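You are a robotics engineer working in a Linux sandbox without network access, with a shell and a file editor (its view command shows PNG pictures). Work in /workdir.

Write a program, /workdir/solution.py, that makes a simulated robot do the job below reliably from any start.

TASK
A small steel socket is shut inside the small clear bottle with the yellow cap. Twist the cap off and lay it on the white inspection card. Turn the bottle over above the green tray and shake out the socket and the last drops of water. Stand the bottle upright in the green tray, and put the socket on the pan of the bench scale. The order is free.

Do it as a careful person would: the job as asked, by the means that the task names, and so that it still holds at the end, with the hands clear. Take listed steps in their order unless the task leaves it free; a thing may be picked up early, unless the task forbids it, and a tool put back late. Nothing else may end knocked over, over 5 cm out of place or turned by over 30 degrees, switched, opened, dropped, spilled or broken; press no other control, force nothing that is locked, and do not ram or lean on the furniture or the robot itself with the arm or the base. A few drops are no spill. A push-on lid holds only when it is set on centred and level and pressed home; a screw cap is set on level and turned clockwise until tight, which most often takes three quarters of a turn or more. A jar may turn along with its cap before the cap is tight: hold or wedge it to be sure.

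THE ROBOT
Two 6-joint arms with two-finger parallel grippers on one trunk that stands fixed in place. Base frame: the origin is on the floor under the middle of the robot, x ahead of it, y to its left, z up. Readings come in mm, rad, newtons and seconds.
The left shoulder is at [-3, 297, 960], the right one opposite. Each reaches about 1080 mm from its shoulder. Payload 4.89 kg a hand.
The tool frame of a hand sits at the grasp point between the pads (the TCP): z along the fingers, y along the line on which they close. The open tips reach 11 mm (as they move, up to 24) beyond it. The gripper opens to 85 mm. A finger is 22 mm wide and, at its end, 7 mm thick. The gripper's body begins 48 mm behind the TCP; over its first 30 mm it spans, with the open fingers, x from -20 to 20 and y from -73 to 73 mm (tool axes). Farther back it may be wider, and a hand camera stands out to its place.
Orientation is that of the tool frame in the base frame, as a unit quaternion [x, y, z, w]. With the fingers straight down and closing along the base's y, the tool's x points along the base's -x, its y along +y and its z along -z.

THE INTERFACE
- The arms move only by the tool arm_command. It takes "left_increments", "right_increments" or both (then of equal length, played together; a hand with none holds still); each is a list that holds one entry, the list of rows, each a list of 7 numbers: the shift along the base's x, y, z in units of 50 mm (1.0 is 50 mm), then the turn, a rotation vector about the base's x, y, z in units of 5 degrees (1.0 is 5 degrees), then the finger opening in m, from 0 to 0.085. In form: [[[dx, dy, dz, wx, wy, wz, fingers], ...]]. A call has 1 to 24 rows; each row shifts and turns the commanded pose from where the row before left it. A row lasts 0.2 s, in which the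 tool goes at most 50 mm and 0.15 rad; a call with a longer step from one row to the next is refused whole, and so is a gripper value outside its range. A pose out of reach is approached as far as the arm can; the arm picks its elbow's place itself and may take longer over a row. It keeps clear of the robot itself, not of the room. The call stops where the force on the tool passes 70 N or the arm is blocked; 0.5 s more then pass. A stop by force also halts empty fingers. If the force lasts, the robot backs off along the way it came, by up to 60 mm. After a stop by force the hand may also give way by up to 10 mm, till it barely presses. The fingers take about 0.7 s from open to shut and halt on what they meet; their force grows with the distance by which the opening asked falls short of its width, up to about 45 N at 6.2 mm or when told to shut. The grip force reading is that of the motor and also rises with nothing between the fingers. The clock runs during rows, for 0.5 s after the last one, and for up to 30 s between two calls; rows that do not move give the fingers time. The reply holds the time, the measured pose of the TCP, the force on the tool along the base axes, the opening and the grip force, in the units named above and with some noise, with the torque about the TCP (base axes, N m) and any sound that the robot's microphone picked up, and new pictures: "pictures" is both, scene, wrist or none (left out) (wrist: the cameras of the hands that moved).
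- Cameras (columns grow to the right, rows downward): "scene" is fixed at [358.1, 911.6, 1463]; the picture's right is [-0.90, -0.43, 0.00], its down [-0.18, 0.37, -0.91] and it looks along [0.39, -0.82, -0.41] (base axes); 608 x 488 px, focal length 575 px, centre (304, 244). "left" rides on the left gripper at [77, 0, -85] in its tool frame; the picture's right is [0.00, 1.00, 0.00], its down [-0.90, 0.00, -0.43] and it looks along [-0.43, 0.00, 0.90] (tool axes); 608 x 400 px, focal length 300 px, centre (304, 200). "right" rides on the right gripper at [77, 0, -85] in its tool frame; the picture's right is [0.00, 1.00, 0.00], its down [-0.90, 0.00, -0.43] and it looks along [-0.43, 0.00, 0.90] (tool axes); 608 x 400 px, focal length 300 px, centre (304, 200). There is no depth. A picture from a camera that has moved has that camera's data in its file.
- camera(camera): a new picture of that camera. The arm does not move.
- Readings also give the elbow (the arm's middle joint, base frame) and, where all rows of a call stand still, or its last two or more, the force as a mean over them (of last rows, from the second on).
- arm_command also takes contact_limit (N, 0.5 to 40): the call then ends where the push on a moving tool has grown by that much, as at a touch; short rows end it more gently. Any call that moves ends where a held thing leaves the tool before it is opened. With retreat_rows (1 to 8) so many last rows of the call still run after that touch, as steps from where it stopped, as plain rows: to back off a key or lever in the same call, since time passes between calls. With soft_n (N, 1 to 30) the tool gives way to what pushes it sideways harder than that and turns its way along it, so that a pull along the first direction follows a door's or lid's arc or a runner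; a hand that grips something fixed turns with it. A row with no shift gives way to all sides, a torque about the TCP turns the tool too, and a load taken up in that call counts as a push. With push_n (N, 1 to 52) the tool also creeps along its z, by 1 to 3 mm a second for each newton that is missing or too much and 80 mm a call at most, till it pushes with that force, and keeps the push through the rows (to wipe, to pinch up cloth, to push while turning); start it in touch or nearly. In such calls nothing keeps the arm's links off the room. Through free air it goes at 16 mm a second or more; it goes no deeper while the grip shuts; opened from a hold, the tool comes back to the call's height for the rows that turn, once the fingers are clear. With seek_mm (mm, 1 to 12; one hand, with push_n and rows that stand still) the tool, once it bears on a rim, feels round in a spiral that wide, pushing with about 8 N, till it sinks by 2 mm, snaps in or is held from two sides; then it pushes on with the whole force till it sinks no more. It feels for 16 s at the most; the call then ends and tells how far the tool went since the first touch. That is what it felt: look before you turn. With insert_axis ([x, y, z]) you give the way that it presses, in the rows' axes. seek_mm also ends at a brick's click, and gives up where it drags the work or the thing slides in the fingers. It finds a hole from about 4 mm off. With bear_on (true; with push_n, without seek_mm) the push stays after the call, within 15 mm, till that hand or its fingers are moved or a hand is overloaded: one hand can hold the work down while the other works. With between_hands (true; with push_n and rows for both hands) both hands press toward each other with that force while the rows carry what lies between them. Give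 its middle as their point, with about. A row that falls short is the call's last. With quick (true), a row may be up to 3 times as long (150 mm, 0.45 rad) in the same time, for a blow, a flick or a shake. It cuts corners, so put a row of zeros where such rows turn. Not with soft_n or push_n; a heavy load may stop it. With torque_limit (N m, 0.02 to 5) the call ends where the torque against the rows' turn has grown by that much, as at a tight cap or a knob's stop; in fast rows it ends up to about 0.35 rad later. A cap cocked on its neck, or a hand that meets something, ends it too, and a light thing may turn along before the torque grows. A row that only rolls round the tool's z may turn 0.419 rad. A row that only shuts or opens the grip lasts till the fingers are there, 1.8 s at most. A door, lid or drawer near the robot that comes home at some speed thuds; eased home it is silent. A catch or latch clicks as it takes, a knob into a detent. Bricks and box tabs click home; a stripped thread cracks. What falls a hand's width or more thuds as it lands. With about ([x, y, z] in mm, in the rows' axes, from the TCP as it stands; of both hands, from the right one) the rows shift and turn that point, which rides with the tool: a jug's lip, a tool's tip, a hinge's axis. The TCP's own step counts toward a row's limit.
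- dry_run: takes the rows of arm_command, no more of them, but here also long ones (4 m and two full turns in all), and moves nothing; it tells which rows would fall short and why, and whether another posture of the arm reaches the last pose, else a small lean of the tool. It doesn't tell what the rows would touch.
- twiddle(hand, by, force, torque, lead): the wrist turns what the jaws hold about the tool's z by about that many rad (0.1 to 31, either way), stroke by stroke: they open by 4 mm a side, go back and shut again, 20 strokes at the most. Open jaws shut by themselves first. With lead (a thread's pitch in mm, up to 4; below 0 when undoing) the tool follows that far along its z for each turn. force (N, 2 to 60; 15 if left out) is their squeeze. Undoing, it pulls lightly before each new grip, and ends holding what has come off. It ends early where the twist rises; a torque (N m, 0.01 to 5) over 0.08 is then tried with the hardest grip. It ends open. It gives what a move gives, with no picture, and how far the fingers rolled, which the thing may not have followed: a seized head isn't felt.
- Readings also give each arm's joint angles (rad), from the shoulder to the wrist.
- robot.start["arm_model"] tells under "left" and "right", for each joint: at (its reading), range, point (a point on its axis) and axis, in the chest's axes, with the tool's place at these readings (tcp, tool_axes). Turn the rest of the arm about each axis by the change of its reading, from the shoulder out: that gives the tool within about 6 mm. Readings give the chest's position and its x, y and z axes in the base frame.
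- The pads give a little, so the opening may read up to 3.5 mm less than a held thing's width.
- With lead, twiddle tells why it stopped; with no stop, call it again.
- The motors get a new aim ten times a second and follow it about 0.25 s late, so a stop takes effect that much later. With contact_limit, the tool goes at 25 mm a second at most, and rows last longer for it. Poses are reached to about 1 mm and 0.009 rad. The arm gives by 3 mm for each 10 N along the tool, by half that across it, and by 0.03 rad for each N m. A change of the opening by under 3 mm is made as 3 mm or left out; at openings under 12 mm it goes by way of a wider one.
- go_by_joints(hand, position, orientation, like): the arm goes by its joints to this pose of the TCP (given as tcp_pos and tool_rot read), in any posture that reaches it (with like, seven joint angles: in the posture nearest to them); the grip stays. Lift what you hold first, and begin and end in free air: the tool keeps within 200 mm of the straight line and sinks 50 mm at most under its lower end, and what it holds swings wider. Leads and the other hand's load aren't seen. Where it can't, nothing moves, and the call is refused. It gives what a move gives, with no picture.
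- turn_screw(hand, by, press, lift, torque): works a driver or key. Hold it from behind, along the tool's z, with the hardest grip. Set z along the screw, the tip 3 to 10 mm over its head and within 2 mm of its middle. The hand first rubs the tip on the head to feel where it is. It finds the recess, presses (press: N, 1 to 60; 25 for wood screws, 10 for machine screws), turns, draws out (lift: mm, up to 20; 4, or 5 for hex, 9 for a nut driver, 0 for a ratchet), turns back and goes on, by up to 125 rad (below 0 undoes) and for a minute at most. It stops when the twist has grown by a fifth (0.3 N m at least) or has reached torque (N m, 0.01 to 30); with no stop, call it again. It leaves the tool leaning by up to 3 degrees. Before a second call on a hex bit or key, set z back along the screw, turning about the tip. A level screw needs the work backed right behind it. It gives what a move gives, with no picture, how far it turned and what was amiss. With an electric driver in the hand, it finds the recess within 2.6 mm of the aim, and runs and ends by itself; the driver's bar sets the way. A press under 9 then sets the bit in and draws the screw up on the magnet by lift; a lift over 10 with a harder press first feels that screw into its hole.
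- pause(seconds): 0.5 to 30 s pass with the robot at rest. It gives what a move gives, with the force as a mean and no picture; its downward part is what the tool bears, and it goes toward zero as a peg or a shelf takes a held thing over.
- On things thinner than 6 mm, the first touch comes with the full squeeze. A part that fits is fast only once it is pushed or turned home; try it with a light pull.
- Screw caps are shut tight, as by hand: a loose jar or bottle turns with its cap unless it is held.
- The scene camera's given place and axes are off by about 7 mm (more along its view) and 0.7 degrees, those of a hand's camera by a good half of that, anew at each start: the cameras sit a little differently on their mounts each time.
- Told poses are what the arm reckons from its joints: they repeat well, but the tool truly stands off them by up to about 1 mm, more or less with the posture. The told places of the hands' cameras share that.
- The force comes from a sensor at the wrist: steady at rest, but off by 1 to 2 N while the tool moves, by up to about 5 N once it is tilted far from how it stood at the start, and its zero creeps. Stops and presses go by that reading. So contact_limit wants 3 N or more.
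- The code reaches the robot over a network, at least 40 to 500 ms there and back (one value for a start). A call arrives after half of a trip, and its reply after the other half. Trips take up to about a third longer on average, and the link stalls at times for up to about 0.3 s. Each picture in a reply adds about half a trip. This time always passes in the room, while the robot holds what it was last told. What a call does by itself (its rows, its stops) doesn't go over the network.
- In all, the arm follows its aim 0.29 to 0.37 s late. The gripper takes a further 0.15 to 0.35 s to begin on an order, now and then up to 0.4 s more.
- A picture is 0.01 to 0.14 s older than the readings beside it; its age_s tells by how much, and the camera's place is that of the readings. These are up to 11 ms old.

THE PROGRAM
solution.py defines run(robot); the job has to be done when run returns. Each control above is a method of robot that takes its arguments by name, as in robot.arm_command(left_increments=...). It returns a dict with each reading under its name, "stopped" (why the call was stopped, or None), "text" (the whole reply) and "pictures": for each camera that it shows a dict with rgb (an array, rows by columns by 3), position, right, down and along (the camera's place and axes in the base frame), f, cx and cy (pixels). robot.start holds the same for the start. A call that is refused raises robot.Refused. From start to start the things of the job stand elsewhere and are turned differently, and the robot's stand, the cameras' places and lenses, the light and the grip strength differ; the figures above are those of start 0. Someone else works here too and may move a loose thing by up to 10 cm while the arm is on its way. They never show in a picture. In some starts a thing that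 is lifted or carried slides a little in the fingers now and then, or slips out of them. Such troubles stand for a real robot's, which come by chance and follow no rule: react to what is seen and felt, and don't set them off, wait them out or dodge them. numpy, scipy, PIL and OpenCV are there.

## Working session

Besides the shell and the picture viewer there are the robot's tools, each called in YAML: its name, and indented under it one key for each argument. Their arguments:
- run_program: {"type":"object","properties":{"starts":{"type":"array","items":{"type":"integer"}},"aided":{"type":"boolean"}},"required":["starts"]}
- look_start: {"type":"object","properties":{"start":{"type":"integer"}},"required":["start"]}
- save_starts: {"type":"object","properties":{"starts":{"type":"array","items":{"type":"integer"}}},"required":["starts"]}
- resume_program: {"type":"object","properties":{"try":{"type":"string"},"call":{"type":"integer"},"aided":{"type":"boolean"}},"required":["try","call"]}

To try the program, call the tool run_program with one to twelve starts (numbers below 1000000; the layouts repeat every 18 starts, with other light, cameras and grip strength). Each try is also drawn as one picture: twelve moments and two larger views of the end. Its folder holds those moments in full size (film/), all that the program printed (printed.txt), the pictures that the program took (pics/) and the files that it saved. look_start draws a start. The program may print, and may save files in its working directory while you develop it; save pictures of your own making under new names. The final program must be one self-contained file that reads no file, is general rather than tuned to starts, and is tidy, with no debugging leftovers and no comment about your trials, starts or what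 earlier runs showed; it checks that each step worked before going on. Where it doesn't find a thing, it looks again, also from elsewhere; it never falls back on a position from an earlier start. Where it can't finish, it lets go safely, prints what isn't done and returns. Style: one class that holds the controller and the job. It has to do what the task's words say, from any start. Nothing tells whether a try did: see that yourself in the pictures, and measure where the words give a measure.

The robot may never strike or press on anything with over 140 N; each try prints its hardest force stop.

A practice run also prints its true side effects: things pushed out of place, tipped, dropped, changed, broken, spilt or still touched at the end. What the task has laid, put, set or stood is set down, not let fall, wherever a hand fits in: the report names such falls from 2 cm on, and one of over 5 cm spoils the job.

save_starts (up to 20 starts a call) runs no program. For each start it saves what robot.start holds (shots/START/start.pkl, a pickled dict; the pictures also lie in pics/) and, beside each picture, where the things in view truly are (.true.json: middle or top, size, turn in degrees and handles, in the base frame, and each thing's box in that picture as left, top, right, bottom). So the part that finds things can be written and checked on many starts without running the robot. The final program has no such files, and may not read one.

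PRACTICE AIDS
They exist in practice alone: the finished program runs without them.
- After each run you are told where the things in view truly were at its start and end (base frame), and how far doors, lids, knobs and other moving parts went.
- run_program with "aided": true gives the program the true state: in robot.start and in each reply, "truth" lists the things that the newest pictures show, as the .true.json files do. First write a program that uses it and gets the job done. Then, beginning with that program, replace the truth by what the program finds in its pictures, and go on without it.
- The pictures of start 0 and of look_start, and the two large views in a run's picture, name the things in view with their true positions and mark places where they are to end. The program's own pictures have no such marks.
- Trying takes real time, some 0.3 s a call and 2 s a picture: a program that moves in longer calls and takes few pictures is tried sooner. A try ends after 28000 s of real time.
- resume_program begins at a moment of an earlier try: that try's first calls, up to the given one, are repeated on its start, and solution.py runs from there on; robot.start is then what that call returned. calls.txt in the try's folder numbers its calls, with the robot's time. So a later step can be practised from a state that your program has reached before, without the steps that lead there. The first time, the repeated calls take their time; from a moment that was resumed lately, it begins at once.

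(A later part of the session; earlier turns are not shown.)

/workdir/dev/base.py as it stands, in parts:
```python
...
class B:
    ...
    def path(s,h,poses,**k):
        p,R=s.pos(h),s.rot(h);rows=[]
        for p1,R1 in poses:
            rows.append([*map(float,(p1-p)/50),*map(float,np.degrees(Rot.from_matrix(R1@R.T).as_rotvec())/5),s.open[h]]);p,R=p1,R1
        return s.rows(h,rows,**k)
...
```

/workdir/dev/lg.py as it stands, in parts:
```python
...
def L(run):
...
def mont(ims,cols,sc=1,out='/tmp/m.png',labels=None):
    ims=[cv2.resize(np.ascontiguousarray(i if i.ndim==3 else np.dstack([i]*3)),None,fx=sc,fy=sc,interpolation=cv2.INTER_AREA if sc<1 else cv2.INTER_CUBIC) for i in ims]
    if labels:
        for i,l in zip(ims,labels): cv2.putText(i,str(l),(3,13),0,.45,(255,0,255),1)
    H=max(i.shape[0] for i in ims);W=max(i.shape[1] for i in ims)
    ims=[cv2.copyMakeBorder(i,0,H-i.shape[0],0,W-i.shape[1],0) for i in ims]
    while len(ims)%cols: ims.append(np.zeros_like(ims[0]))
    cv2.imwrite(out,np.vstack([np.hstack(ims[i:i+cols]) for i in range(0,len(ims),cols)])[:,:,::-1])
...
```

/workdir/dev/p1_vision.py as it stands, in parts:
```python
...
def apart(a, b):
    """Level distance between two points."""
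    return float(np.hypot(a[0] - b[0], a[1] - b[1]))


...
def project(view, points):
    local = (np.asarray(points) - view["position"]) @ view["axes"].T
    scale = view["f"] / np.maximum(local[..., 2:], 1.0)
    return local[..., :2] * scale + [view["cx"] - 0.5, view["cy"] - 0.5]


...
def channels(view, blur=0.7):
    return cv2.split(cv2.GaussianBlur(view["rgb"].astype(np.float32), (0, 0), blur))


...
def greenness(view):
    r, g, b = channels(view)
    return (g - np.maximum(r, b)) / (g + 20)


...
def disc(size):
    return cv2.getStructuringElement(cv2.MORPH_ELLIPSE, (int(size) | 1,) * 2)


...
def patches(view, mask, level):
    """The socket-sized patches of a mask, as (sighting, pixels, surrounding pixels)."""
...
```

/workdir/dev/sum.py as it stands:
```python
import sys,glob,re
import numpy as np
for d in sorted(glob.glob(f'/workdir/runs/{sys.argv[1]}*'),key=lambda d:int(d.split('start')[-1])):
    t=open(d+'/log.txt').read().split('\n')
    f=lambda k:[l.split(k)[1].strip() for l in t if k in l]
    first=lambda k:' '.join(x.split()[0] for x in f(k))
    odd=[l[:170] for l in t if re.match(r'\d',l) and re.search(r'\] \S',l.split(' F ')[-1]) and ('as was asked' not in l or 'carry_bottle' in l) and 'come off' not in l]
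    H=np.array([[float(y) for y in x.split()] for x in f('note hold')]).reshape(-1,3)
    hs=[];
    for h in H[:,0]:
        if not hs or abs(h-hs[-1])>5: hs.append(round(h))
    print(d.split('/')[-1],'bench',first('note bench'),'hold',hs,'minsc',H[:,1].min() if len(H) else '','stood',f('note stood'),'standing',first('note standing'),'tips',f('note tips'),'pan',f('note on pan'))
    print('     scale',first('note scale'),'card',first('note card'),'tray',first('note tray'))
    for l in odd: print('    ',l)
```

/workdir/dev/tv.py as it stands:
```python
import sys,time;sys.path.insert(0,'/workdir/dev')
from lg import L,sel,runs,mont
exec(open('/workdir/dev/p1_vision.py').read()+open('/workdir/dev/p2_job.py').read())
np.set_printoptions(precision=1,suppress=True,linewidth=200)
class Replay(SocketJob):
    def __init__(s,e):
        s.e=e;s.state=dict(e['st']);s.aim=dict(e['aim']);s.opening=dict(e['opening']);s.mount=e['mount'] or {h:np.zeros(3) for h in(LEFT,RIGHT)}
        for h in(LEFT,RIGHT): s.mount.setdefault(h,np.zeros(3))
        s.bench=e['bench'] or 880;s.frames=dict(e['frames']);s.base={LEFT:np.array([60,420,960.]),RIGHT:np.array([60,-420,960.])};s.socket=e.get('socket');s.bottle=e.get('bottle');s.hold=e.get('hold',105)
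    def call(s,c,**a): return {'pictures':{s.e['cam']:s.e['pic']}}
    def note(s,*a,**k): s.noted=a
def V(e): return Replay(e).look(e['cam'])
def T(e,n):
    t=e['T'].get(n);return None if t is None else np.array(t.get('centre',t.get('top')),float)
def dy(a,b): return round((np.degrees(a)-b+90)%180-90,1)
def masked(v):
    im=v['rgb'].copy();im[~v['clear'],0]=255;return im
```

run_program:
  starts: [7,8,13,14,18,10,21,23,24,25,26,27]
  aided: true

```text
start 7: the program ran to its end; ended at 340 s after 205 calls; force stops 0; side effects: none; picture: runs/022_start7/film.png
truly, at the start (base frame, mm): water bottle middle [720.0, -370.0, 986.0], turned 0.0 degrees; card top [634.0, -145.0, 882.0], turned 58.0 degrees; green finished parts tray middle [774.0, 305.0, 896.0], turned -173.0 degrees; green finished parts tray inside top [774.0, 305.0, 884.0], turned -173.0 degrees; 10 mm socket middle [720.0, -370.0, 898.0], turned 0.0 degrees; bench scale pan top [738.0, 40.0, 898.0], turned -90.0 degrees; lid middle [720.0, -370.0, 1090.0], turned 0.0 degrees; bench scale tare button middle [634.0, -15.0, 899.0], slid to -0.0 (shut 0.0, open 2.0); bench scale middle [720.0, 40.0, 889.0], turned -90.0 degrees; inspection card middle [634.0, -145.0, 881.0], turned -28.0 degrees
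truly, at the end (base frame, mm): water bottle middle [896.0, 258.0, 990.0], turned 51.0 degrees; card top [634.0, -145.0, 882.0], turned 58.0 degrees; green finished parts tray middle [774.0, 305.0, 896.0], turned -173.0 degrees; green finished parts tray inside top [774.0, 305.0, 884.0], turned -173.0 degrees; 10 mm socket middle [738.0, 40.0, 906.0], turned -91.0 degrees; bench scale pan top [738.0, 40.0, 898.0], turned -90.0 degrees; lid middle [634.0, -146.0, 889.0], turned 180.0 degrees; inspection card middle [634.0, -145.0, 881.0], turned -28.0 degrees; bench scale tare button middle [634.0, -15.0, 899.0], slid to -0.0 (shut 0.0, open 2.0); bench scale middle [720.0, 40.0, 889.0], turned -90.0 degrees; rubber stamp middle [860.0, -180.0, 919.0], turned -80.0 degrees; ink pad middle [888.0, -55.0, 888.0], turned 0.0 degrees; data sheet middle [1120.0, 140.0, 985.0], its own corners [[1084.0, 213.0, 888.0], [1085.0, 67.0, 888.0], [1156.0, 67.0, 1081.0], [1156.0, 213.0, 1081.0]], 38% lying open; turned blank middle [870.0, 560.0, 926.0], turned 0.0 degrees; data sheet stand middle [1120.0, 140.0, 971.0], turned -90.0 degrees; turned blank middle [670.0, 560.0, 926.0], turned 0.0 degrees
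truly, parts that move: bench scale tare button slides from 0 (shut) to 2 (open) mm: -0 at the start, -0 to -0 on the way, -0 at the end; socket switch turns from -7 (shut) to 7 (open) degrees: -7 at the start, -7 to -7 on the way, -7 at the end; second socket switch turns from -7 (shut) to 7 (open) degrees: 7 at the start, 7 to 7 on the way, 7 at the end
The job is done.

start 8: the program ran to its end; ended at 405 s after 256 calls; force stops 0; side effects: none; picture: runs/022_start8/film.png
truly, at the start (base frame, mm): water bottle middle [720.0, -370.0, 986.0], turned 0.0 degrees; card top [707.0, -207.0, 882.0], turned 176.0 degrees; green finished parts tray middle [734.0, 327.0, 896.0], turned 175.0 degrees; green finished parts tray inside top [734.0, 327.0, 884.0], turned 175.0 degrees; 10 mm socket middle [720.0, -370.0, 898.0], turned 0.0 degrees; bench scale pan top [738.0, 40.0, 898.0], turned -90.0 degrees; lid middle [720.0, -370.0, 1090.0], turned 0.0 degrees; bench scale tare button middle [634.0, -15.0, 899.0], slid to -0.0 (shut 0.0, open 2.0)
truly, at the end (base frame, mm): water bottle middle [846.0, 388.0, 990.0], turned 40.0 degrees; card top [707.0, -207.0, 882.0], turned 176.0 degrees; green finished parts tray middle [734.0, 327.0, 896.0], turned 175.0 degrees; green finished parts tray inside top [734.0, 327.0, 884.0], turned 175.0 degrees; 10 mm socket middle [686.0, 295.0, 892.0], turned -170.0 degrees; bench scale pan top [738.0, 40.0, 898.0], turned -90.0 degrees; turned blank middle [670.0, 560.0, 926.0], turned 0.0 degrees; turned blank middle [670.0, 675.0, 926.0], turned 0.0 degrees; lid middle [707.0, -207.0, 889.0], turned 180.0 degrees; inspection card middle [707.0, -207.0, 881.0], turned 90.0 degrees
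truly, parts that move: bench scale tare button slides from 0 (shut) to 2 (open) mm: -0 at the start, -0 to -0 on the way, -0 at the end; socket switch turns from -7 (shut) to 7 (open) degrees: -7 at the start, -7 to -7 on the way, -7 at the end; second socket switch turns from -7 (shut) to 7 (open) degrees: 7 at the start, 7 to 7 on the way, 7 at the end
Trying to put the socket on the scale: the socket isn't to be had
Trying to put the socket on the scale: the socket isn't to be had
Trying to put the socket on the scale: the socket isn't to be had
Trying to put the socket on the scale: the socket isn't to be had
Not done: put the socket on the scale; see that all is still in its place

start 13: the program ran to its end; ended at 332 s after 197 calls; force stops 0; side effects: none; picture: runs/022_start13/film.png
truly, at the start (base frame, mm): water bottle middle [720.0, -370.0, 986.0], turned 0.0 degrees; card top [722.0, -177.0, 882.0], turned 18.0 degrees; green finished parts tray middle [819.0, 320.0, 896.0], turned -2.0 degrees; green finished parts tray inside top [819.0, 320.0, 884.0], turned -2.0 degrees; 10 mm socket middle [720.0, -370.0, 898.0], turned 0.0 degrees; bench scale pan top [738.0, 40.0, 898.0], turned -90.0 degrees; bench scale tare button middle [634.0, -15.0, 899.0], slid to -0.0 (shut 0.0, open 2.0); bench scale middle [720.0, 40.0, 889.0], turned -90.0 degrees
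truly, at the end (base frame, mm): water bottle middle [927.0, 248.0, 990.0], turned 46.0 degrees; card top [722.0, -177.0, 882.0], turned 18.0 degrees; green finished parts tray middle [819.0, 320.0, 896.0], turned -2.0 degrees; green finished parts tray inside top [819.0, 320.0, 884.0], turned -2.0 degrees; 10 mm socket middle [729.0, 39.0, 906.0], turned -91.0 degrees; bench scale pan top [738.0, 40.0, 898.0], turned -90.0 degrees; lid middle [722.0, -177.0, 889.0], turned -180.0 degrees; inspection card middle [722.0, -177.0, 881.0], turned -68.0 degrees; rubber stamp middle [860.0, -180.0, 919.0], turned -80.0 degrees; bench scale tare button middle [634.0, -15.0, 899.0], slid to -0.0 (shut 0.0, open 2.0); ink pad middle [888.0, -55.0, 888.0], turned 0.0 degrees; bench scale middle [720.0, 40.0, 889.0], turned -90.0 degrees; marker pen middle [980.0, -200.0, 889.0], turned 20.0 degrees; data sheet middle [1120.0, 140.0, 985.0], its own corners [[1084.0, 213.0, 888.0], [1085.0, 67.0, 888.0], [1156.0, 67.0, 1081.0], [1156.0, 213.0, 1081.0]], 38% lying open; turned blank middle [870.0, 560.0, 926.0], turned 0.0 degrees; inspection card middle [1000.0, -20.0, 881.0], turned -97.0 degrees
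truly, parts that move: bench scale tare button slides from 0 (shut) to 2 (open) mm: -0 at the start, -0 to -0 on the way, -0 at the end; second socket switch turns from -7 (shut) to 7 (open) degrees: 7 at the start, 7 to 7 on the way, 7 at the end; socket switch turns from -7 (shut) to 7 (open) degrees: -7 at the start, -7 to -7 on the way, -7 at the end
The job is done.

start 14: the program ran to its end; ended at 330 s after 201 calls; force stops 0; side effects: none; picture: runs/022_start14/film.png
truly, at the start (base frame, mm): water bottle middle [720.0, -320.0, 986.0], turned 0.0 degrees; card top [691.0, -99.0, 882.0], turned 71.0 degrees; green finished parts tray middle [807.0, 348.0, 896.0], turned -178.0 degrees; green finished parts tray inside top [807.0, 348.0, 884.0], turned -178.0 degrees; 10 mm socket middle [720.0, -320.0, 898.0], turned 0.0 degrees; bench scale pan top [738.0, 90.0, 898.0], turned -90.0 degrees; bench scale tare button middle [634.0, 35.0, 899.0], slid to -0.0 (shut 0.0, open 2.0); bench scale middle [720.0, 90.0, 889.0], turned -90.0 degrees
truly, at the end (base frame, mm): water bottle middle [920.0, 429.0, 990.0], turned 49.0 degrees; card top [691.0, -99.0, 882.0], turned 71.0 degrees; green finished parts tray middle [807.0, 348.0, 896.0], turned -178.0 degrees; green finished parts tray inside top [807.0, 348.0, 884.0], turned -178.0 degrees; 10 mm socket middle [737.0, 89.0, 906.0], turned 90.0 degrees; bench scale pan top [738.0, 90.0, 898.0], turned -90.0 degrees; lid middle [691.0, -100.0, 889.0], turned 180.0 degrees; inspection card middle [691.0, -99.0, 881.0], turned -15.0 degrees; bench scale tare button middle [634.0, 35.0, 899.0], slid to -0.0 (shut 0.0, open 2.0); rubber stamp middle [860.0, -130.0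, 919.0], turned -80.0 degrees; bench scale middle [720.0, 90.0, 889.0], turned -90.0 degrees; turned blank middle [870.0, 610.0, 926.0], turned 0.0 degrees; ink pad middle [888.0, -5.0, 888.0], turned 0.0 degrees; turned blank middle [670.0, 610.0, 926.0], turned 0.0 degrees; second socket switch middle [1186.0, 335.0, 1147.0], turned to 7.0 degrees (shut -7.0, open 7.0); blue blank tray middle [770.0, 670.0, 896.0], turned 0.0 degrees
truly, parts that move: bench scale tare button slides from 0 (shut) to 2 (open) mm: -0 at the start, -0 to -0 on the way, -0 at the end; second socket switch turns from -7 (shut) to 7 (open) degrees: 7 at the start, 7 to 7 on the way, 7 at the end; socket switch turns from -7 (shut) to 7 (open) degrees: -7 at the start, -7 to -7 on the way, -7 at the end
The job is done.

start 18: the program ran to its end; ended at 382 s after 205 calls; force stops 0; side effects: none; picture: runs/022_start18/film.png
truly, at the start (base frame, mm): water bottle middle [720.0, -370.0, 986.0], turned 0.0 degrees; card top [748.0, -140.0, 882.0], turned -83.0 degrees; green finished parts tray middle [770.0, 320.0, 896.0], turned 0.0 degrees; green finished parts tray inside top [770.0, 320.0, 884.0], turned 0.0 degrees; 10 mm socket middle [720.0, -370.0, 898.0], turned 0.0 degrees; bench scale pan top [738.0, 40.0, 898.0], turned -90.0 degrees
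truly, at the end (base frame, mm): water bottle middle [882.0, 261.0, 990.0], turned 48.0 degrees; card top [748.0, -140.0, 882.0], turned -83.0 degrees; green finished parts tray middle [770.0, 320.0, 896.0], turned 0.0 degrees; green finished parts tray inside top [770.0, 320.0, 884.0], turned 0.0 degrees; 10 mm socket middle [737.0, 37.0, 912.0], turned 3.0 degrees; bench scale pan top [738.0, 40.0, 898.0], turned -90.0 degrees; lid middle [748.0, -140.0, 889.0], turned -180.0 degrees; inspection card middle [748.0, -140.0, 881.0], turned -169.0 degrees; rubber stamp middle [860.0, -180.0, 919.0], turned -80.0 degrees; bench scale tare button middle [634.0, -15.0, 899.0], slid to -0.0 (shut 0.0, open 2.0); ink pad middle [888.0, -55.0, 888.0], turned 0.0 degrees; bench scale middle [720.0, 40.0, 889.0], turned -90.0 degrees; marker pen middle [980.0, -200.0, 889.0], turned 20.0 degrees; inspection card middle [1000.0, -20.0, 881.0], turned -97.0 degrees; data sheet middle [1120.0, 140.0, 985.0], its own corners [[1084.0, 213.0, 888.0], [1085.0, 67.0, 888.0], [1156.0, 67.0, 1081.0], [1156.0, 213.0, 1081.0]], 38% lying open; turned blank middle [870.0, 560.0, 926.0], turned 0.0 degrees
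truly, parts that move: bench scale tare button slides from 0 (shut) to 2 (open) mm: -0 at the start, -0 to -0 on the way, -0 at the end; socket switch turns from -7 (shut) to 7 (open) degrees: -7 at the start, -7 to -7 on the way, -7 at the end; second socket switch turns from -7 (shut) to 7 (open) degrees: 7 at the start, 7 to 7 on the way, 7 at the end
The job is done.

start 10: the program ran to its end; ended at 935 s after 560 calls; force stops 0; side effects: none; picture: runs/022_start10/film.png
truly, at the start (base frame, mm): water bottle middle [720.0, -370.0, 986.0], turned 0.0 degrees; card top [665.0, -224.0, 882.0], turned -31.0 degrees; green finished parts tray middle [718.0, 269.0, 896.0], turned 0.0 degrees; green finished parts tray inside top [718.0, 269.0, 884.0], turned 0.0 degrees; 10 mm socket middle [720.0, -370.0, 898.0], turned 0.0 degrees; bench scale pan top [738.0, 40.0, 898.0], turned -90.0 degrees
truly, at the end (base frame, mm): water bottle middle [809.0, 326.0, 990.0], turned 49.0 degrees; card top [665.0, -224.0, 882.0], turned -31.0 degrees; green finished parts tray middle [720.0, 255.0, 896.0], turned 4.0 degrees; green finished parts tray inside top [720.0, 255.0, 884.0], turned 4.0 degrees; 10 mm socket middle [580.0, 146.0, 892.0], turned 40.0 degrees; bench scale pan top [738.0, 39.0, 898.0], turned -90.0 degrees; bench scale tare button middle [635.0, -16.0, 899.0], slid to -0.0 (shut 0.0, open 2.0); bench scale middle [720.0, 39.0, 889.0], turned -90.0 degrees; lid middle [665.0, -223.0, 889.0], turned -180.0 degrees; inspection card middle [665.0, -224.0, 881.0], turned -117.0 degrees
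truly, parts that move: bench scale tare button slides from 0 (shut) to 2 (open) mm: -0 at the start, -0 to -0 on the way, -0 at the end; socket switch turns from -7 (shut) to 7 (open) degrees: -7 at the start, -7 to -7 on the way, -7 at the end; left workbench drawer slides from 0 (shut) to 385 (open) mm: 0 at the start, 0 to 0 on the way, 0 at the end
Trying to shake the socket and the water out over the tray: the left hand stopped: it fell short of its aim
Trying to put the socket on the scale: the left hand lost what it held
Trying to put the socket on the scale: the socket isn't to be had
Trying to put the socket on the scale: the socket isn't to be had
Trying to put the socket on the scale: the socket isn't to be had
Not done: put the socket on the scale; see that all is still in its place

start 21: the program ran to its end; ended at 447 s after 228 calls; force stops 0; side effects: none; picture: runs/022_start21/film.png
truly, at the start (base frame, mm): water bottle middle [720.0, -370.0, 986.0], turned 0.0 degrees; card top [649.0, -217.0, 882.0], turned -97.0 degrees; green finished parts tray middle [737.0, 288.0, 896.0], turned 178.0 degrees; green finished parts tray inside top [737.0, 288.0, 884.0], turned 178.0 degrees; 10 mm socket middle [720.0, -370.0, 898.0], turned 0.0 degrees; bench scale pan top [738.0, 40.0, 898.0], turned -90.0 degrees; lid middle [720.0, -370.0, 1090.0], turned 0.0 degrees; inspection card middle [649.0, -217.0, 881.0], turned 178.0 degrees; bench scale tare button middle [634.0, -15.0, 899.0], slid to -0.0 (shut 0.0, open 2.0)
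truly, at the end (base frame, mm): water bottle middle [849.0, 218.0, 990.0], turned 47.0 degrees; card top [649.0, -217.0, 882.0], turned -96.0 degrees; green finished parts tray middle [737.0, 288.0, 896.0], turned 178.0 degrees; green finished parts tray inside top [737.0, 288.0, 884.0], turned 178.0 degrees; 10 mm socket middle [730.0, 41.0, 906.0], turned -180.0 degrees; bench scale pan top [738.0, 40.0, 898.0], turned -90.0 degrees; lid middle [649.0, -217.0, 889.0], turned 180.0 degrees; inspection card middle [649.0, -217.0, 881.0], turned 178.0 degrees; bench scale tare button middle [634.0, -15.0, 899.0], slid to -0.0 (shut 0.0, open 2.0); rubber stamp middle [860.0, -180.0, 919.0], turned -80.0 degrees; bench scale middle [720.0, 40.0, 889.0], turned -90.0 degrees; ink pad middle [888.0, -55.0, 888.0], turned 0.0 degrees; data sheet middle [1120.0, 140.0, 985.0], its own corners [[1084.0, 213.0, 888.0], [1085.0, 67.0, 888.0], [1156.0, 67.0, 1081.0], [1156.0, 213.0, 1081.0]], 38% lying open; data sheet stand middle [1120.0, 140.0, 971.0], turned -90.0 degrees; marker pen middle [980.0, -200.0, 889.0], turned 20.0 degrees; inspection card middle [1000.0, -20.0, 881.0], turned -97.0 degrees
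truly, parts that move: bench scale tare button slides from 0 (shut) to 2 (open) mm: -0 at the start, -0 to -0 on the way, -0 at the end; socket switch turns from -7 (shut) to 7 (open) degrees: -7 at the start, -7 to -7 on the way, -7 at the end; second socket switch turns from -7 (shut) to 7 (open) degrees: 7 at the start, 7 to 7 on the way, 7 at the end
The job is done.

start 23: the program ran to its end; ended at 398 s after 207 calls; force stops 0; side effects: none; picture: runs/022_start23/film.png
truly, at the start (base frame, mm): water bottle middle [720.0, -370.0, 986.0], turned 0.0 degrees; card top [605.0, -386.0, 882.0], turned 9.0 degrees; green finished parts tray middle [753.0, 287.0, 896.0], turned 178.0 degrees; green finished parts tray inside top [753.0, 287.0, 884.0], turned 178.0 degrees; 10 mm socket middle [720.0, -370.0, 898.0], turned 0.0 degrees; bench scale pan top [738.0, 40.0, 898.0], turned -90.0 degrees; lid middle [720.0, -370.0, 1090.0], turned 0.0 degrees; inspection card middle [605.0, -386.0, 881.0], turned -77.0 degrees
truly, at the end (base frame, mm): water bottle middle [865.0, 224.0, 990.0], turned 48.0 degrees; card top [605.0, -386.0, 882.0], turned 10.0 degrees; green finished parts tray middle [753.0, 287.0, 896.0], turned 178.0 degrees; green finished parts tray inside top [753.0, 287.0, 884.0], turned 178.0 degrees; 10 mm socket middle [736.0, 41.0, 906.0], turned 90.0 degrees; bench scale pan top [738.0, 40.0, 898.0], turned -90.0 degrees; lid middle [605.0, -386.0, 889.0], turned 180.0 degrees; inspection card middle [605.0, -386.0, 881.0], turned -76.0 degrees; bench scale middle [720.0, 40.0, 889.0], turned -90.0 degrees; data sheet middle [1120.0, 140.0, 985.0], its own corners [[1084.0, 213.0, 888.0], [1085.0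, 67.0, 888.0], [1156.0, 67.0, 1081.0], [1156.0, 213.0, 1081.0]], 38% lying open; rubber stamp middle [860.0, -180.0, 919.0], turned -80.0 degrees; bench scale tare button middle [634.0, -15.0, 899.0], slid to -0.0 (shut 0.0, open 2.0); data sheet stand middle [1120.0, 140.0, 971.0], turned -90.0 degrees; turned blank middle [870.0, 560.0, 926.0], turned 0.0 degrees; ink pad middle [888.0, -55.0, 888.0], turned 0.0 degrees; inspection card middle [1000.0, -20.0, 881.0], turned -97.0 degrees
truly, parts that move: bench scale tare button slides from 0 (shut) to 2 (open) mm: -0 at the start, -0 to -0 on the way, -0 at the end; socket switch turns from -7 (shut) to 7 (open) degrees: -7 at the start, -7 to -7 on the way, -7 at the end; second socket switch turns from -7 (shut) to 7 (open) degrees: 7 at the start, 7 to 7 on the way, 7 at the end
The job is done.

start 24: the program ran to its end; ended at 374 s after 206 calls; force stops 0; side effects: none; picture: runs/022_start24/film.png
truly, at the start (base frame, mm): water bottle middle [720.0, -370.0, 986.0], turned 0.0 degrees; card top [736.0, -159.0, 882.0], turned -78.0 degrees; green finished parts tray middle [770.0, 320.0, 896.0], turned 0.0 degrees; green finished parts tray inside top [770.0, 320.0, 884.0], turned 0.0 degrees; 10 mm socket middle [720.0, -370.0, 898.0], turned 0.0 degrees; bench scale pan top [738.0, 40.0, 898.0], turned -90.0 degrees; lid middle [720.0, -370.0, 1090.0], turned 0.0 degrees
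truly, at the end (base frame, mm): water bottle middle [880.0, 255.0, 990.0], turned 46.0 degrees; card top [736.0, -159.0, 882.0], turned -78.0 degrees; green finished parts tray middle [770.0, 320.0, 896.0], turned 0.0 degrees; green finished parts tray inside top [770.0, 320.0, 884.0], turned 0.0 degrees; 10 mm socket middle [737.0, 42.0, 906.0], turned -90.0 degrees; bench scale pan top [738.0, 40.0, 898.0], turned -90.0 degrees; lid middle [734.0, -158.0, 889.0], turned -180.0 degrees; inspection card middle [736.0, -159.0, 881.0], turned -164.0 degrees; rubber stamp middle [860.0, -180.0, 919.0], turned -80.0 degrees; bench scale tare button middle [634.0, -15.0, 899.0], slid to -0.0 (shut 0.0, open 2.0); ink pad middle [888.0, -55.0, 888.0], turned 0.0 degrees; bench scale middle [720.0, 40.0, 889.0], turned -90.0 degrees; marker pen middle [980.0, -200.0, 889.0], turned 20.0 degrees; data sheet middle [1120.0, 140.0, 985.0], its own corners [[1084.0, 213.0, 888.0], [1085.0, 67.0, 888.0], [1156.0, 67.0, 1081.0], [1156.0, 213.0, 1081.0]], 38% lying open; inspection card middle [1000.0, -20.0, 881.0], turned -97.0 degrees; turned blank middle [870.0, 560.0, 926.0], turned 0.0 degrees
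truly, parts that move: bench scale tare button slides from 0 (shut) to 2 (open) mm: -0 at the start, -0 to -0 on the way, -0 at the end; socket switch turns from -7 (shut) to 7 (open) degrees: -7 at the start, -7 to -7 on the way, -7 at the end; second socket switch turns from -7 (shut) to 7 (open) degrees: 7 at the start, 7 to 7 on the way, 7 at the end
The job is done.

start 25: the program ran to its end; ended at 328 s after 195 calls; force stops 0; side effects: none; picture: runs/022_start25/film.png
truly, at the start (base frame, mm): water bottle middle [720.0, -370.0, 986.0], turned 0.0 degrees; card top [634.0, -145.0, 882.0], turned 58.0 degrees; green finished parts tray middle [774.0, 305.0, 896.0], turned -173.0 degrees; green finished parts tray inside top [774.0, 305.0, 884.0], turned -173.0 degrees; 10 mm socket middle [720.0, -370.0, 898.0], turned 0.0 degrees; bench scale pan top [738.0, 40.0, 898.0], turned -90.0 degrees; lid middle [720.0, -370.0, 1090.0], turned 0.0 degrees; inspection card middle [634.0, -145.0, 881.0], turned -28.0 degrees; bench scale tare button middle [634.0, -15.0, 899.0], slid to -0.0 (shut 0.0, open 2.0); bench scale middle [720.0, 40.0, 889.0], turned -90.0 degrees
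truly, at the end (base frame, mm): water bottle middle [898.0, 255.0, 990.0], turned 56.0 degrees; card top [634.0, -145.0, 882.0], turned 58.0 degrees; green finished parts tray middle [774.0, 305.0, 896.0], turned -173.0 degrees; green finished parts tray inside top [774.0, 305.0, 884.0], turned -173.0 degrees; 10 mm socket middle [736.0, 41.0, 906.0], turned -90.0 degrees; bench scale pan top [738.0, 40.0, 898.0], turned -90.0 degrees; lid middle [633.0, -145.0, 889.0], turned 180.0 degrees; inspection card middle [634.0, -145.0, 881.0], turned -28.0 degrees; bench scale tare button middle [634.0, -15.0, 899.0], slid to -0.0 (shut 0.0, open 2.0); bench scale middle [720.0, 40.0, 889.0], turned -90.0 degrees; rubber stamp middle [860.0, -180.0, 919.0], turned -80.0 degrees; ink pad middle [888.0, -55.0, 888.0], turned 0.0 degrees; data sheet middle [1120.0, 140.0, 985.0], its own corners [[1084.0, 213.0, 888.0], [1085.0, 67.0, 888.0], [1156.0, 67.0, 1081.0], [1156.0, 213.0, 1081.0]], 38% lying open; turned blank middle [870.0, 560.0, 926.0], turned 0.0 degrees; data sheet stand middle [1120.0, 140.0, 971.0], turned -90.0 degrees; turned blank middle [670.0, 560.0, 926.0], turned 0.0 degrees
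truly, parts that move: bench scale tare button slides from 0 (shut) to 2 (open) mm: -0 at the start, -0 to -0 on the way, -0 at the end; socket switch turns from -7 (shut) to 7 (open) degrees: -7 at the start, -7 to -7 on the way, -7 at the end; second socket switch turns from -7 (shut) to 7 (open) degrees: 7 at the start, 7 to 7 on the way, 7 at the end
The job is done.

start 26: the program ran to its end; ended at 379 s after 231 calls; force stops 0; side effects: none; picture: runs/022_start26/film.png
truly, at the start (base frame, mm): water bottle middle [720.0, -370.0, 986.0], turned 0.0 degrees; card top [707.0, -207.0, 882.0], turned 176.0 degrees; green finished parts tray middle [734.0, 327.0, 896.0], turned 175.0 degrees; green finished parts tray inside top [734.0, 327.0, 884.0], turned 175.0 degrees; 10 mm socket middle [720.0, -370.0, 898.0], turned 0.0 degrees; bench scale pan top [738.0, 40.0, 898.0], turned -90.0 degrees; bench scale tare button middle [634.0, -15.0, 899.0], slid to -0.0 (shut 0.0, open 2.0)
truly, at the end (base frame, mm): water bottle middle [825.0, 252.0, 990.0], turned 38.0 degrees; card top [707.0, -207.0, 882.0], turned 176.0 degrees; green finished parts tray middle [734.0, 327.0, 896.0], turned 175.0 degrees; green finished parts tray inside top [734.0, 327.0, 884.0], turned 175.0 degrees; 10 mm socket middle [737.0, 40.0, 906.0], turned 91.0 degrees; bench scale pan top [738.0, 40.0, 898.0], turned -90.0 degrees; lid middle [706.0, -208.0, 889.0], turned 180.0 degrees; inspection card middle [707.0, -207.0, 881.0], turned 90.0 degrees; rubber stamp middle [860.0, -180.0, 919.0], turned -80.0 degrees; bench scale tare button middle [634.0, -15.0, 899.0], slid to -0.0 (shut 0.0, open 2.0); ink pad middle [888.0, -55.0,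 888.0], turned 0.0 degrees; bench scale middle [720.0, 40.0, 889.0], turned -90.0 degrees; marker pen middle [980.0, -200.0, 889.0], turned 20.0 degrees; data sheet middle [1120.0, 140.0, 985.0], its own corners [[1084.0, 213.0, 888.0], [1085.0, 67.0, 888.0], [1156.0, 67.0, 1081.0], [1156.0, 213.0, 1081.0]], 38% lying open; turned blank middle [870.0, 560.0, 926.0], turned 0.0 degrees; data sheet stand middle [1120.0, 140.0, 971.0], turned -90.0 degrees
truly, parts that move: bench scale tare button slides from 0 (shut) to 2 (open) mm: -0 at the start, -0 to -0 on the way, -0 at the end; socket switch turns from -7 (shut) to 7 (open) degrees: -7 at the start, -7 to -7 on the way, -7 at the end; second socket switch turns from -7 (shut) to 7 (open) degrees: 7 at the start, 7 to 7 on the way, 7 at the end
Trying to put the socket on the scale: the left hand lost what it held
The job is done.

start 27: the program ran to its end; ended at 351 s after 209 calls; force stops 0; side effects: none; picture: runs/022_start27/film.png
truly, at the start (base frame, mm): water bottle middle [720.0, -420.0, 986.0], turned 0.0 degrees; card top [650.0, -290.0, 882.0], turned -46.0 degrees; green finished parts tray middle [770.0, 270.0, 896.0], turned 0.0 degrees; green finished parts tray inside top [770.0, 270.0, 884.0], turned 0.0 degrees; 10 mm socket middle [720.0, -420.0, 898.0], turned 0.0 degrees; bench scale pan top [738.0, -10.0, 898.0], turned -90.0 degrees; lid middle [720.0, -420.0, 1090.0], turned 0.0 degrees; inspection card middle [650.0, -290.0, 881.0], turned -132.0 degrees
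truly, at the end (base frame, mm): water bottle middle [882.0, 207.0, 990.0], turned 50.0 degrees; card top [650.0, -290.0, 882.0], turned -46.0 degrees; green finished parts tray middle [770.0, 270.0, 896.0], turned 0.0 degrees; green finished parts tray inside top [770.0, 270.0, 884.0], turned 0.0 degrees; 10 mm socket middle [741.0, -11.0, 912.0], turned 60.0 degrees; bench scale pan top [738.0, -10.0, 898.0], turned -90.0 degrees; lid middle [648.0, -290.0, 889.0], turned 180.0 degrees; inspection card middle [650.0, -290.0, 881.0], turned -132.0 degrees; rubber stamp middle [860.0, -230.0, 919.0], turned -80.0 degrees; bench scale tare button middle [634.0, -65.0, 899.0], slid to -0.0 (shut 0.0, open 2.0); bench scale middle [720.0, -10.0, 889.0], turned -90.0 degrees; second socket switch middle [1186.0, 235.0, 1147.0], turned to 7.0 degrees (shut -7.0, open 7.0); ink pad middle [888.0, -105.0, 888.0], turned 0.0 degrees; data sheet middle [1120.0, 90.0, 985.0], its own corners [[1084.0, 163.0, 888.0], [1085.0, 17.0, 888.0], [1156.0, 17.0, 1081.0], [1156.0, 163.0, 1081.0]], 38% lying open; turned blank middle [870.0, 510.0, 926.0], turned 0.0 degrees; turned blank middle [670.0, 510.0, 926.0], turned 0.0 degrees
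truly, parts that move: bench scale tare button slides from 0 (shut) to 2 (open) mm: -0 at the start, -0 to -0 on the way, -0 at the end; socket switch turns from -7 (shut) to 7 (open) degrees: -7 at the start, -7 to -7 on the way, -7 at the end; second socket switch turns from -7 (shut) to 7 (open) degrees: 7 at the start, 7 to 7 on the way, 7 at the end
The job is done.
```

```bash
cd /workdir; python3 dev/sum.py 022 | cut -c1-230; echo; awk '/note stood/{f=1} f' runs/022_start8/log.txt | cut -c1-140 | head -70
```

```text
022_start7 bench 880.4 hold [108] minsc 0.55 stood ['[  2.4   0.  105.7] 1.0'] standing 1.21 0.61 tips ['[0. 0. 0.] 37.0 -1.0'] pan ['[-0.8 -0.5 26.8]']
     scale 1.0 0.85 0.91 0.97 card 0.91 1.0 0.85 1.0 1.0 tray 1.0 0.85 0.86 0.84 0.68 0.83
022_start8 bench 880.9 hold [106, 111, 106] minsc 0.63 stood ['[  1.4   3.5 101.2] 1.0'] standing 1.23 tips [] pan []
     scale 0.98 card 1.0 1.0 0.9 1.0 tray 0.99 0.88 0.88 0.94 0.95 0.82 0.76 0.76 0.76
022_start10 bench 881.0 hold [106, 167, 108, 56, 50] minsc 0.45 stood ['[-0.7  1.2 58. ] 0.0'] standing 1.13 tips ['[0. 0. 0.] 37.0 -1.0', '[0.3 0.1 7.1] 0.0 -1.0', '[-0.5 -0.8  7.1] 0.0 -1.0', '[-0.5 -0.2  6.8] 0.0 -1.0', '[ 0.1 
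     scale 1.0 card 1.0 1.0 0.89 1.0 tray 1.0 0.88 0.88 0.88 0.98 0.83 0.76 0.78 0.78
     102 193.5 carry_bottle/carry_over_tray left [ 673.4  226.4 1042.3] w 57.6 F [0.2, -1.2, 3.1] stopped in row 1 (left hand): the force on the tool changed by as much as was
     227 378.9 hover/carry_round_bottle left [588.7 221.6 957.2] w 0.0 F [-0.2, 0.0, -0.4] stopped in row 1 (left hand): the held thing left the tool; the commanded pose is no
022_start13 bench 880.5 hold [106] minsc 0.6 stood ['[ -2.1  -2.9 104.6] 1.0'] standing 1.24 0.73 tips ['[0. 0. 0.] 37.0 -1.0'] pan ['[-0.3  0.7 26.5]']
     scale 1.0 0.85 0.92 0.99 card 1.0 1.0 0.88 1.0 1.0 tray 0.99 0.77 0.79 0.69 0.83
022_start14 bench 880.8 hold [108, 114, 107, 114, 105, 111, 105] minsc 0.54 stood ['[ -0.4   3.5 106.1] 1.0'] standing 1.24 0.59 tips ['[0. 0. 0.] 37.0 -1.0'] pan ['[ 0.  -0.7 28.9]']
     scale 1.0 0.85 0.9 0.97 card 1.0 1.0 0.83 1.0 1.0 tray 0.96 0.81 0.8 0.91 0.89 0.83
022_start18 bench 880.0 hold [107] minsc 0.5 stood ['[ -1.9  -0.8 104.9] 1.0'] standing 1.23 0.58 tips ['[0. 0. 0.] 37.0 -1.0'] pan ['[ 0.3 -1.2 26.5]']
     scale 1.0 0.87 0.91 1.0 card 1.0 1.0 0.83 1.0 1.0 tray 1.0 0.87 0.88 0.94 0.69 0.83
022_start21 bench 880.1 hold [106] minsc 0.59 stood ['[ -0.7   1.2 105. ] 1.0'] standing 1.03 0.6 tips ['[-0.5 -0.1 18.8] 25.0 -1.0', '[0. 0. 0.] 40.0 -1.0'] pan ['[ 0.2  1.  26.7]']
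     scale 1.0 0.85 0.91 1.0 card 0.94 1.0 0.81 1.0 1.0 tray 1.0 0.88 0.88 0.95 0.63 0.66 0.83
022_start23 bench 880.6 hold [105] minsc 0.63 stood ['[ -1.4  -3.4 104.2] 1.0'] standing 1.25 0.69 tips ['[0. 0. 0.] 37.0 -1.0'] pan ['[ 0.6  1.2 25.6]']
     scale 0.99 0.85 0.92 0.97 card 0.83 1.0 0.9 1.0 1.0 tray 1.0 0.85 0.85 0.87 0.69 0.83
022_start24 bench 880.2 hold [108] minsc 0.58 stood ['[ -2.   -4.6 105.1] 1.0'] standing 1.37 0.68 tips ['[0. 0. 0.] 37.0 -1.0'] pan ['[-0.1  0.4 26.5]']
     scale 0.98 0.83 0.92 1.0 card 1.0 1.0 0.82 1.0 1.0 tray 1.0 0.86 0.86 0.93 0.69 0.83
022_start25 bench 880.6 hold [105] minsc 0.91 stood ['[  1.7  -2.5 105.2] 1.0'] standing 1.24 0.54 tips ['[0. 0. 0.] 37.0 -1.0'] pan ['[ 0.6  0.6 26.7]']
     scale 1.0 0.85 0.91 1.0 card 0.88 0.99 0.85 1.0 1.0 tray 1.0 0.85 0.85 0.69 0.88
022_start26 bench 880.2 hold [106, 172, 106, 112] minsc 0.52 stood ['[ -6.    2.7 106.8] 1.0'] standing 1.24 0.55 tips ['[0. 0. 0.] 31.67 -1.0', '[0. 0. 0.] 37.0 -1.0'] pan ['[ 0.3  0.1 26.6]']
     scale 0.97 0.86 0.92 1.0 card 1.0 1.0 0.9 1.0 1.0 tray 1.0 0.88 0.88 0.94 0.67 0.83 0.74
     188 314.5 rise/fetch left [674.1 431.4 955.2] w 0.0 F [-0.5, 0.1, -0.6] stopped in row 4 (left hand): the held thing left the tool; the commanded pose is now the measured
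022_start27 bench 880.1 hold [107] minsc 0.59 stood ['[  0.3  -0.8 105.4] 1.0'] standing 1.33 0.7 tips ['[0. 0. 0.] 37.0 -1.0'] pan ['[ 0.9 -1.  27.4]']
     scale 1.0 0.85 0.92 0.97 card 1.0 1.0 0.88 1.0 1.0 tray 1.0 0.83 0.84 0.9 0.69 0.83

   note stood [  1.4   3.5 101.2] 1.0
155 253.1 grip/release_bottle left [847.9 388.3 986.1] w 85.2 F [-0.2, 0.4, -1.7]  
156 254.8 release_bottle/stand_bottle left [758.3 395.8 986.2] w 85.2 F [-0.1, 0.6, -2.0]  
   note standing 1.23 [844.7 389.4 884.9]
158 258.2 hover/weigh_socket right [ 600.4 -340.  1280. ] w 56.0 F [-0.5, 0.5, -0.1]  
159 261.0 weigh_socket/_run_code left [ 559.9  395.5 1249.7] w 85.2 F [-0.2, 0.7, -2.1]  
160 264.7 turn_wrist/weigh_socket left [ 559.9  299.7 1270.6] w 85.2 F [-0.9, 0.9, -0.2]  
161 266.4 hover/lookouts left [ 701.7  331.6 1180.5] w 85.2 F [-0.5, 1.0, -0.4]  
   note tray 0.82 [734.2 324.  912.9] -0.08
163 268.9 grip/fetch left [ 701.6  331.5 1180.4] w 56.4 F [-0.5, 0.9, -0.6]  
164 270.0 hover/lookouts left [ 683.8  299.3 1150.4] w 56.4 F [-0.3, 1.3, -0.3]  
166 271.6 hover/lookouts left [ 648.5  261.1 1150.4] w 56.4 F [0.0, 0.1, -0.9]  
168 274.0 hover/lookouts left [ 660.   400.3 1150.3] w 56.4 F [-0.4, -0.1, -0.5]  
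170 276.7 hover/lookouts left [ 808.3  247.8 1149.5] w 56.4 F [-0.4, 1.2, -1.3]  
172 278.9 hover/lookouts left [ 819.9  388.2 1150.9] w 56.4 F [-0.7, 0.2, -0.6]  
174 282.5 hover/lookouts left [ 737.1   39.9 1150.4] w 56.4 F [-0.4, 1.2, -0.5]  
176 285.6 hover/lookouts left [ 599.7  299.7 1249.7] w 56.4 F [-0.5, 0.4, -0.5]  
178 288.3 hover/lookouts left [ 560.   100.2 1259.1] w 56.4 F [-0.2, 0.7, -1.6]  
180 292.5 hover/pick_up left [ 526.1  304.6 1153.4] w 56.4 F [0.1, 0.8, -0.5]  
182 296.5 hover/lookouts left [ 559.9  480.1 1259.8] w 56.4 F [-0.9, 0.4, -0.8]  
184 298.2 hover/weigh_socket right [ 600.6 -339.7 1280. ] w 56.0 F [-0.1, -0.1, -0.4]  
185 300.5 hover/lookouts left [ 703.9  326.3 1180.5] w 56.4 F [-0.4, 1.1, -0.8]  
   note tray 0.76 [734.1 324.2 912.9] -0.08
187 302.4 grip/fetch left [ 703.8  326.7 1180.5] w 56.4 F [-0.4, 0.9, -0.8]  
188 304.5 hover/lookouts left [ 559.8  480.  1150.3] w 56.4 F [-0.2, 0.6, 0.1]  
190 307.1 hover/lookouts left [ 649.   260.7 1150.4] w 56.4 F [-0.1, 0.8, -0.7]  
192 309.4 hover/lookouts left [ 659.8  400.7 1150.3] w 56.4 F [-0.2, 0.5, -0.5]  
194 312.2 hover/lookouts left [ 807.7  248.3 1150. ] w 56.4 F [-0.5, 0.7, -0.8]  
196 314.5 hover/lookouts left [ 818.8  388.4 1150.5] w 56.4 F [-0.6, 0.4, -0.4]  
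198 318.4 hover/lookouts left [ 736.5   40.7 1150.3] w 56.4 F [0.0, 1.4, -0.8]  
200 321.3 hover/lookouts left [ 599.9  300.3 1249.4] w 56.4 F [-0.5, 0.7, -0.2]  
202 323.9 hover/lookouts left [ 560.2  100.5 1259.9] w 56.4 F [-0.5, 0.8, -1.1]  
204 328.3 hover/pick_up left [ 549.5   97.5 1153.1] w 56.4 F [-0.4, 0.8, -0.6]  
206 332.2 hover/lookouts left [ 559.5  480.1 1259.9] w 56.4 F [-0.5, 0.4, -1.0]  
208 333.8 hover/weigh_socket right [ 600.7 -339.6 1280. ] w 56.0 F [0.2, -0.3, -0.2]  
209 336.0 hover/lookouts left [ 704.1  326.9 1179.9] w 56.4 F [-0.2, 0.5, -0.8]  
   note tray 0.76 [734.1 324.4 912.9] -0.08
211 337.9 grip/fetch left [ 703.7  327.  1180.3] w 56.4 F [-0.6, 0.6, -0.9]  
212 340.1 hover/lookouts left [ 559.6  479.7 1150.1] w 56.4 F [-0.5, 0.6, -0.7]  
214 342.9 hover/lookouts left [ 648.8  260.9 1150.1] w 56.4 F [-0.7, 0.1, -0.6]  
216 345.3 hover/lookouts left [ 659.6  400.8 1150.8] w 56.4 F [-0.5, 0.9, -0.3]  
218 348.0 hover/lookouts left [ 807.7  248.6 1150.1] w 56.4 F [-0.6, 0.4, -0.5]  
220 350.3 hover/lookouts left [ 818.7  388.7 1151.1] w 56.4 F [-1.0, 0.5, -0.3]  
222 353.7 hover/lookouts left [ 736.4   40.4 1150. ] w 56.4 F [-0.2, 1.2, -0.6]  
224 356.6 hover/lookouts left [ 599.7  301.2 1249.7] w 56.4 F [-0.2, 0.7, -1.2]  
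226 359.1 hover/lookouts left [ 559.2  100.7 1259.7] w 56.4 F [-0.4, 1.0, -1.5]  
228 363.3 hover/pick_up left [ 525.8  308.7 1152.9] w 56.4 F [-0.1, 0.3, 0.0]  
230 367.0 hover/lookouts left [ 559.4  481.7 1259.9] w 56.4 F [-1.2, 0.0, -1.0]  
232 368.7 hover/weigh_socket right [ 600.8 -339.9 1279.8] w 56.0 F [-0.3, 0.2, -0.6]  
233 370.9 hover/lookouts left [ 703.2  327.8 1180.5] w 56.4 F [-1.0, 0.2, -1.2]  
   note tray 0.76 [735.1 324.  912.9] -0.08
235 372.9 grip/fetch left [ 704.1  328.7 1180.5] w 56.4 F [-0.8, 0.7, -1.2]  
236 375.0 hover/lookouts left [ 559.3  481.2 1150.7] w 56.4 F [-0.5, 0.5, -0.8]  
238 378.6 hover/lookouts left [ 649.1  262.7 1150.3] w 56.4 F [-0.2, 1.1, -0.3]  
240 381.8 hover/lookouts left [ 660.3  400.8 1150.7] w 56.4 F [-0.6, 1.1, -0.4]  
242 384.7 hover/lookouts left [ 808.5  249.1 1150.3] w 56.4 F [-0.5, 0.8, -0.9]  
244 387.0 hover/lookouts left [ 819.3  388.7 1150.9] w 56.4 F [-0.4, 1.2, -0.8]  
246 391.3 hover/lookouts left [ 736.7   42.4 1150.5] w 56.4 F [-0.5, 0.7, -0.8]  
248 394.4 hover/lookouts left [ 599.1  302.3 1249.8] w 56.4 F [-0.7, 0.4, -0.2]  
250 397.0 hover/lookouts left [ 559.2  102.1 1259.8] w 56.4 F [-0.3, 0.5, -0.5]  
252 400.9 hover/lookouts left [ 559.2  481.7 1260.1] w 56.4 F [-0.4, 0.5, -0.6]  
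254 403.4 grip/let_go right [ 600.6 -339.8 1279.8] w 85.2 F [0.1, -0.2, -0.1]  
255 405.2 grip/let_go left [ 559.2  481.8 1260.1] w 85.2 F [-0.4, 0.3, -0.2]  
   note final
```

```bash
cd /workdir/dev; cat > /tmp/a.py <<'E'
import sys;sys.path.insert(0,'/workdir/dev')
from tv import *
E=L('022_start8');ims=[]
k=[i for i,e in enumerate(E) if e['tag'].startswith('lookouts') and e['bottle'] is not None][:4]
for i in k:
    e=E[i];s=T(e,'10 mm socket');v=V(e)
    r_,g,_=channels(v,.6)
    m=(g<1.08*r_+4)
    m2=cv2.morphologyEx(m.astype(np.uint8),cv2.MORPH_CLOSE,disc(3))
    print(i,s,[(x[0][0],round(x[0][2],1),round(x[0][3],1),np.mean((g-r_)[x[1]]).round(1),(greenness(v)>.06)[x[2]].mean().round(2)) for x in patches(v,m2,884) if apart(x[0][0],s)<60])
    p=project(v,s).astype(int);sl=np.s_[p[1]-35:p[1]+35,p[0]-40:p[0]+40]
    ims+=[v['rgb'][sl],m2[sl]*255]
mont(ims,4,sc=3.5)
E
python3 /tmp/a.py
```

```text
66 [686. 295. 892.] []
67 [686. 295. 892.] []
68 [686. 295. 892.] []
69 [686. 295. 892.] []
```

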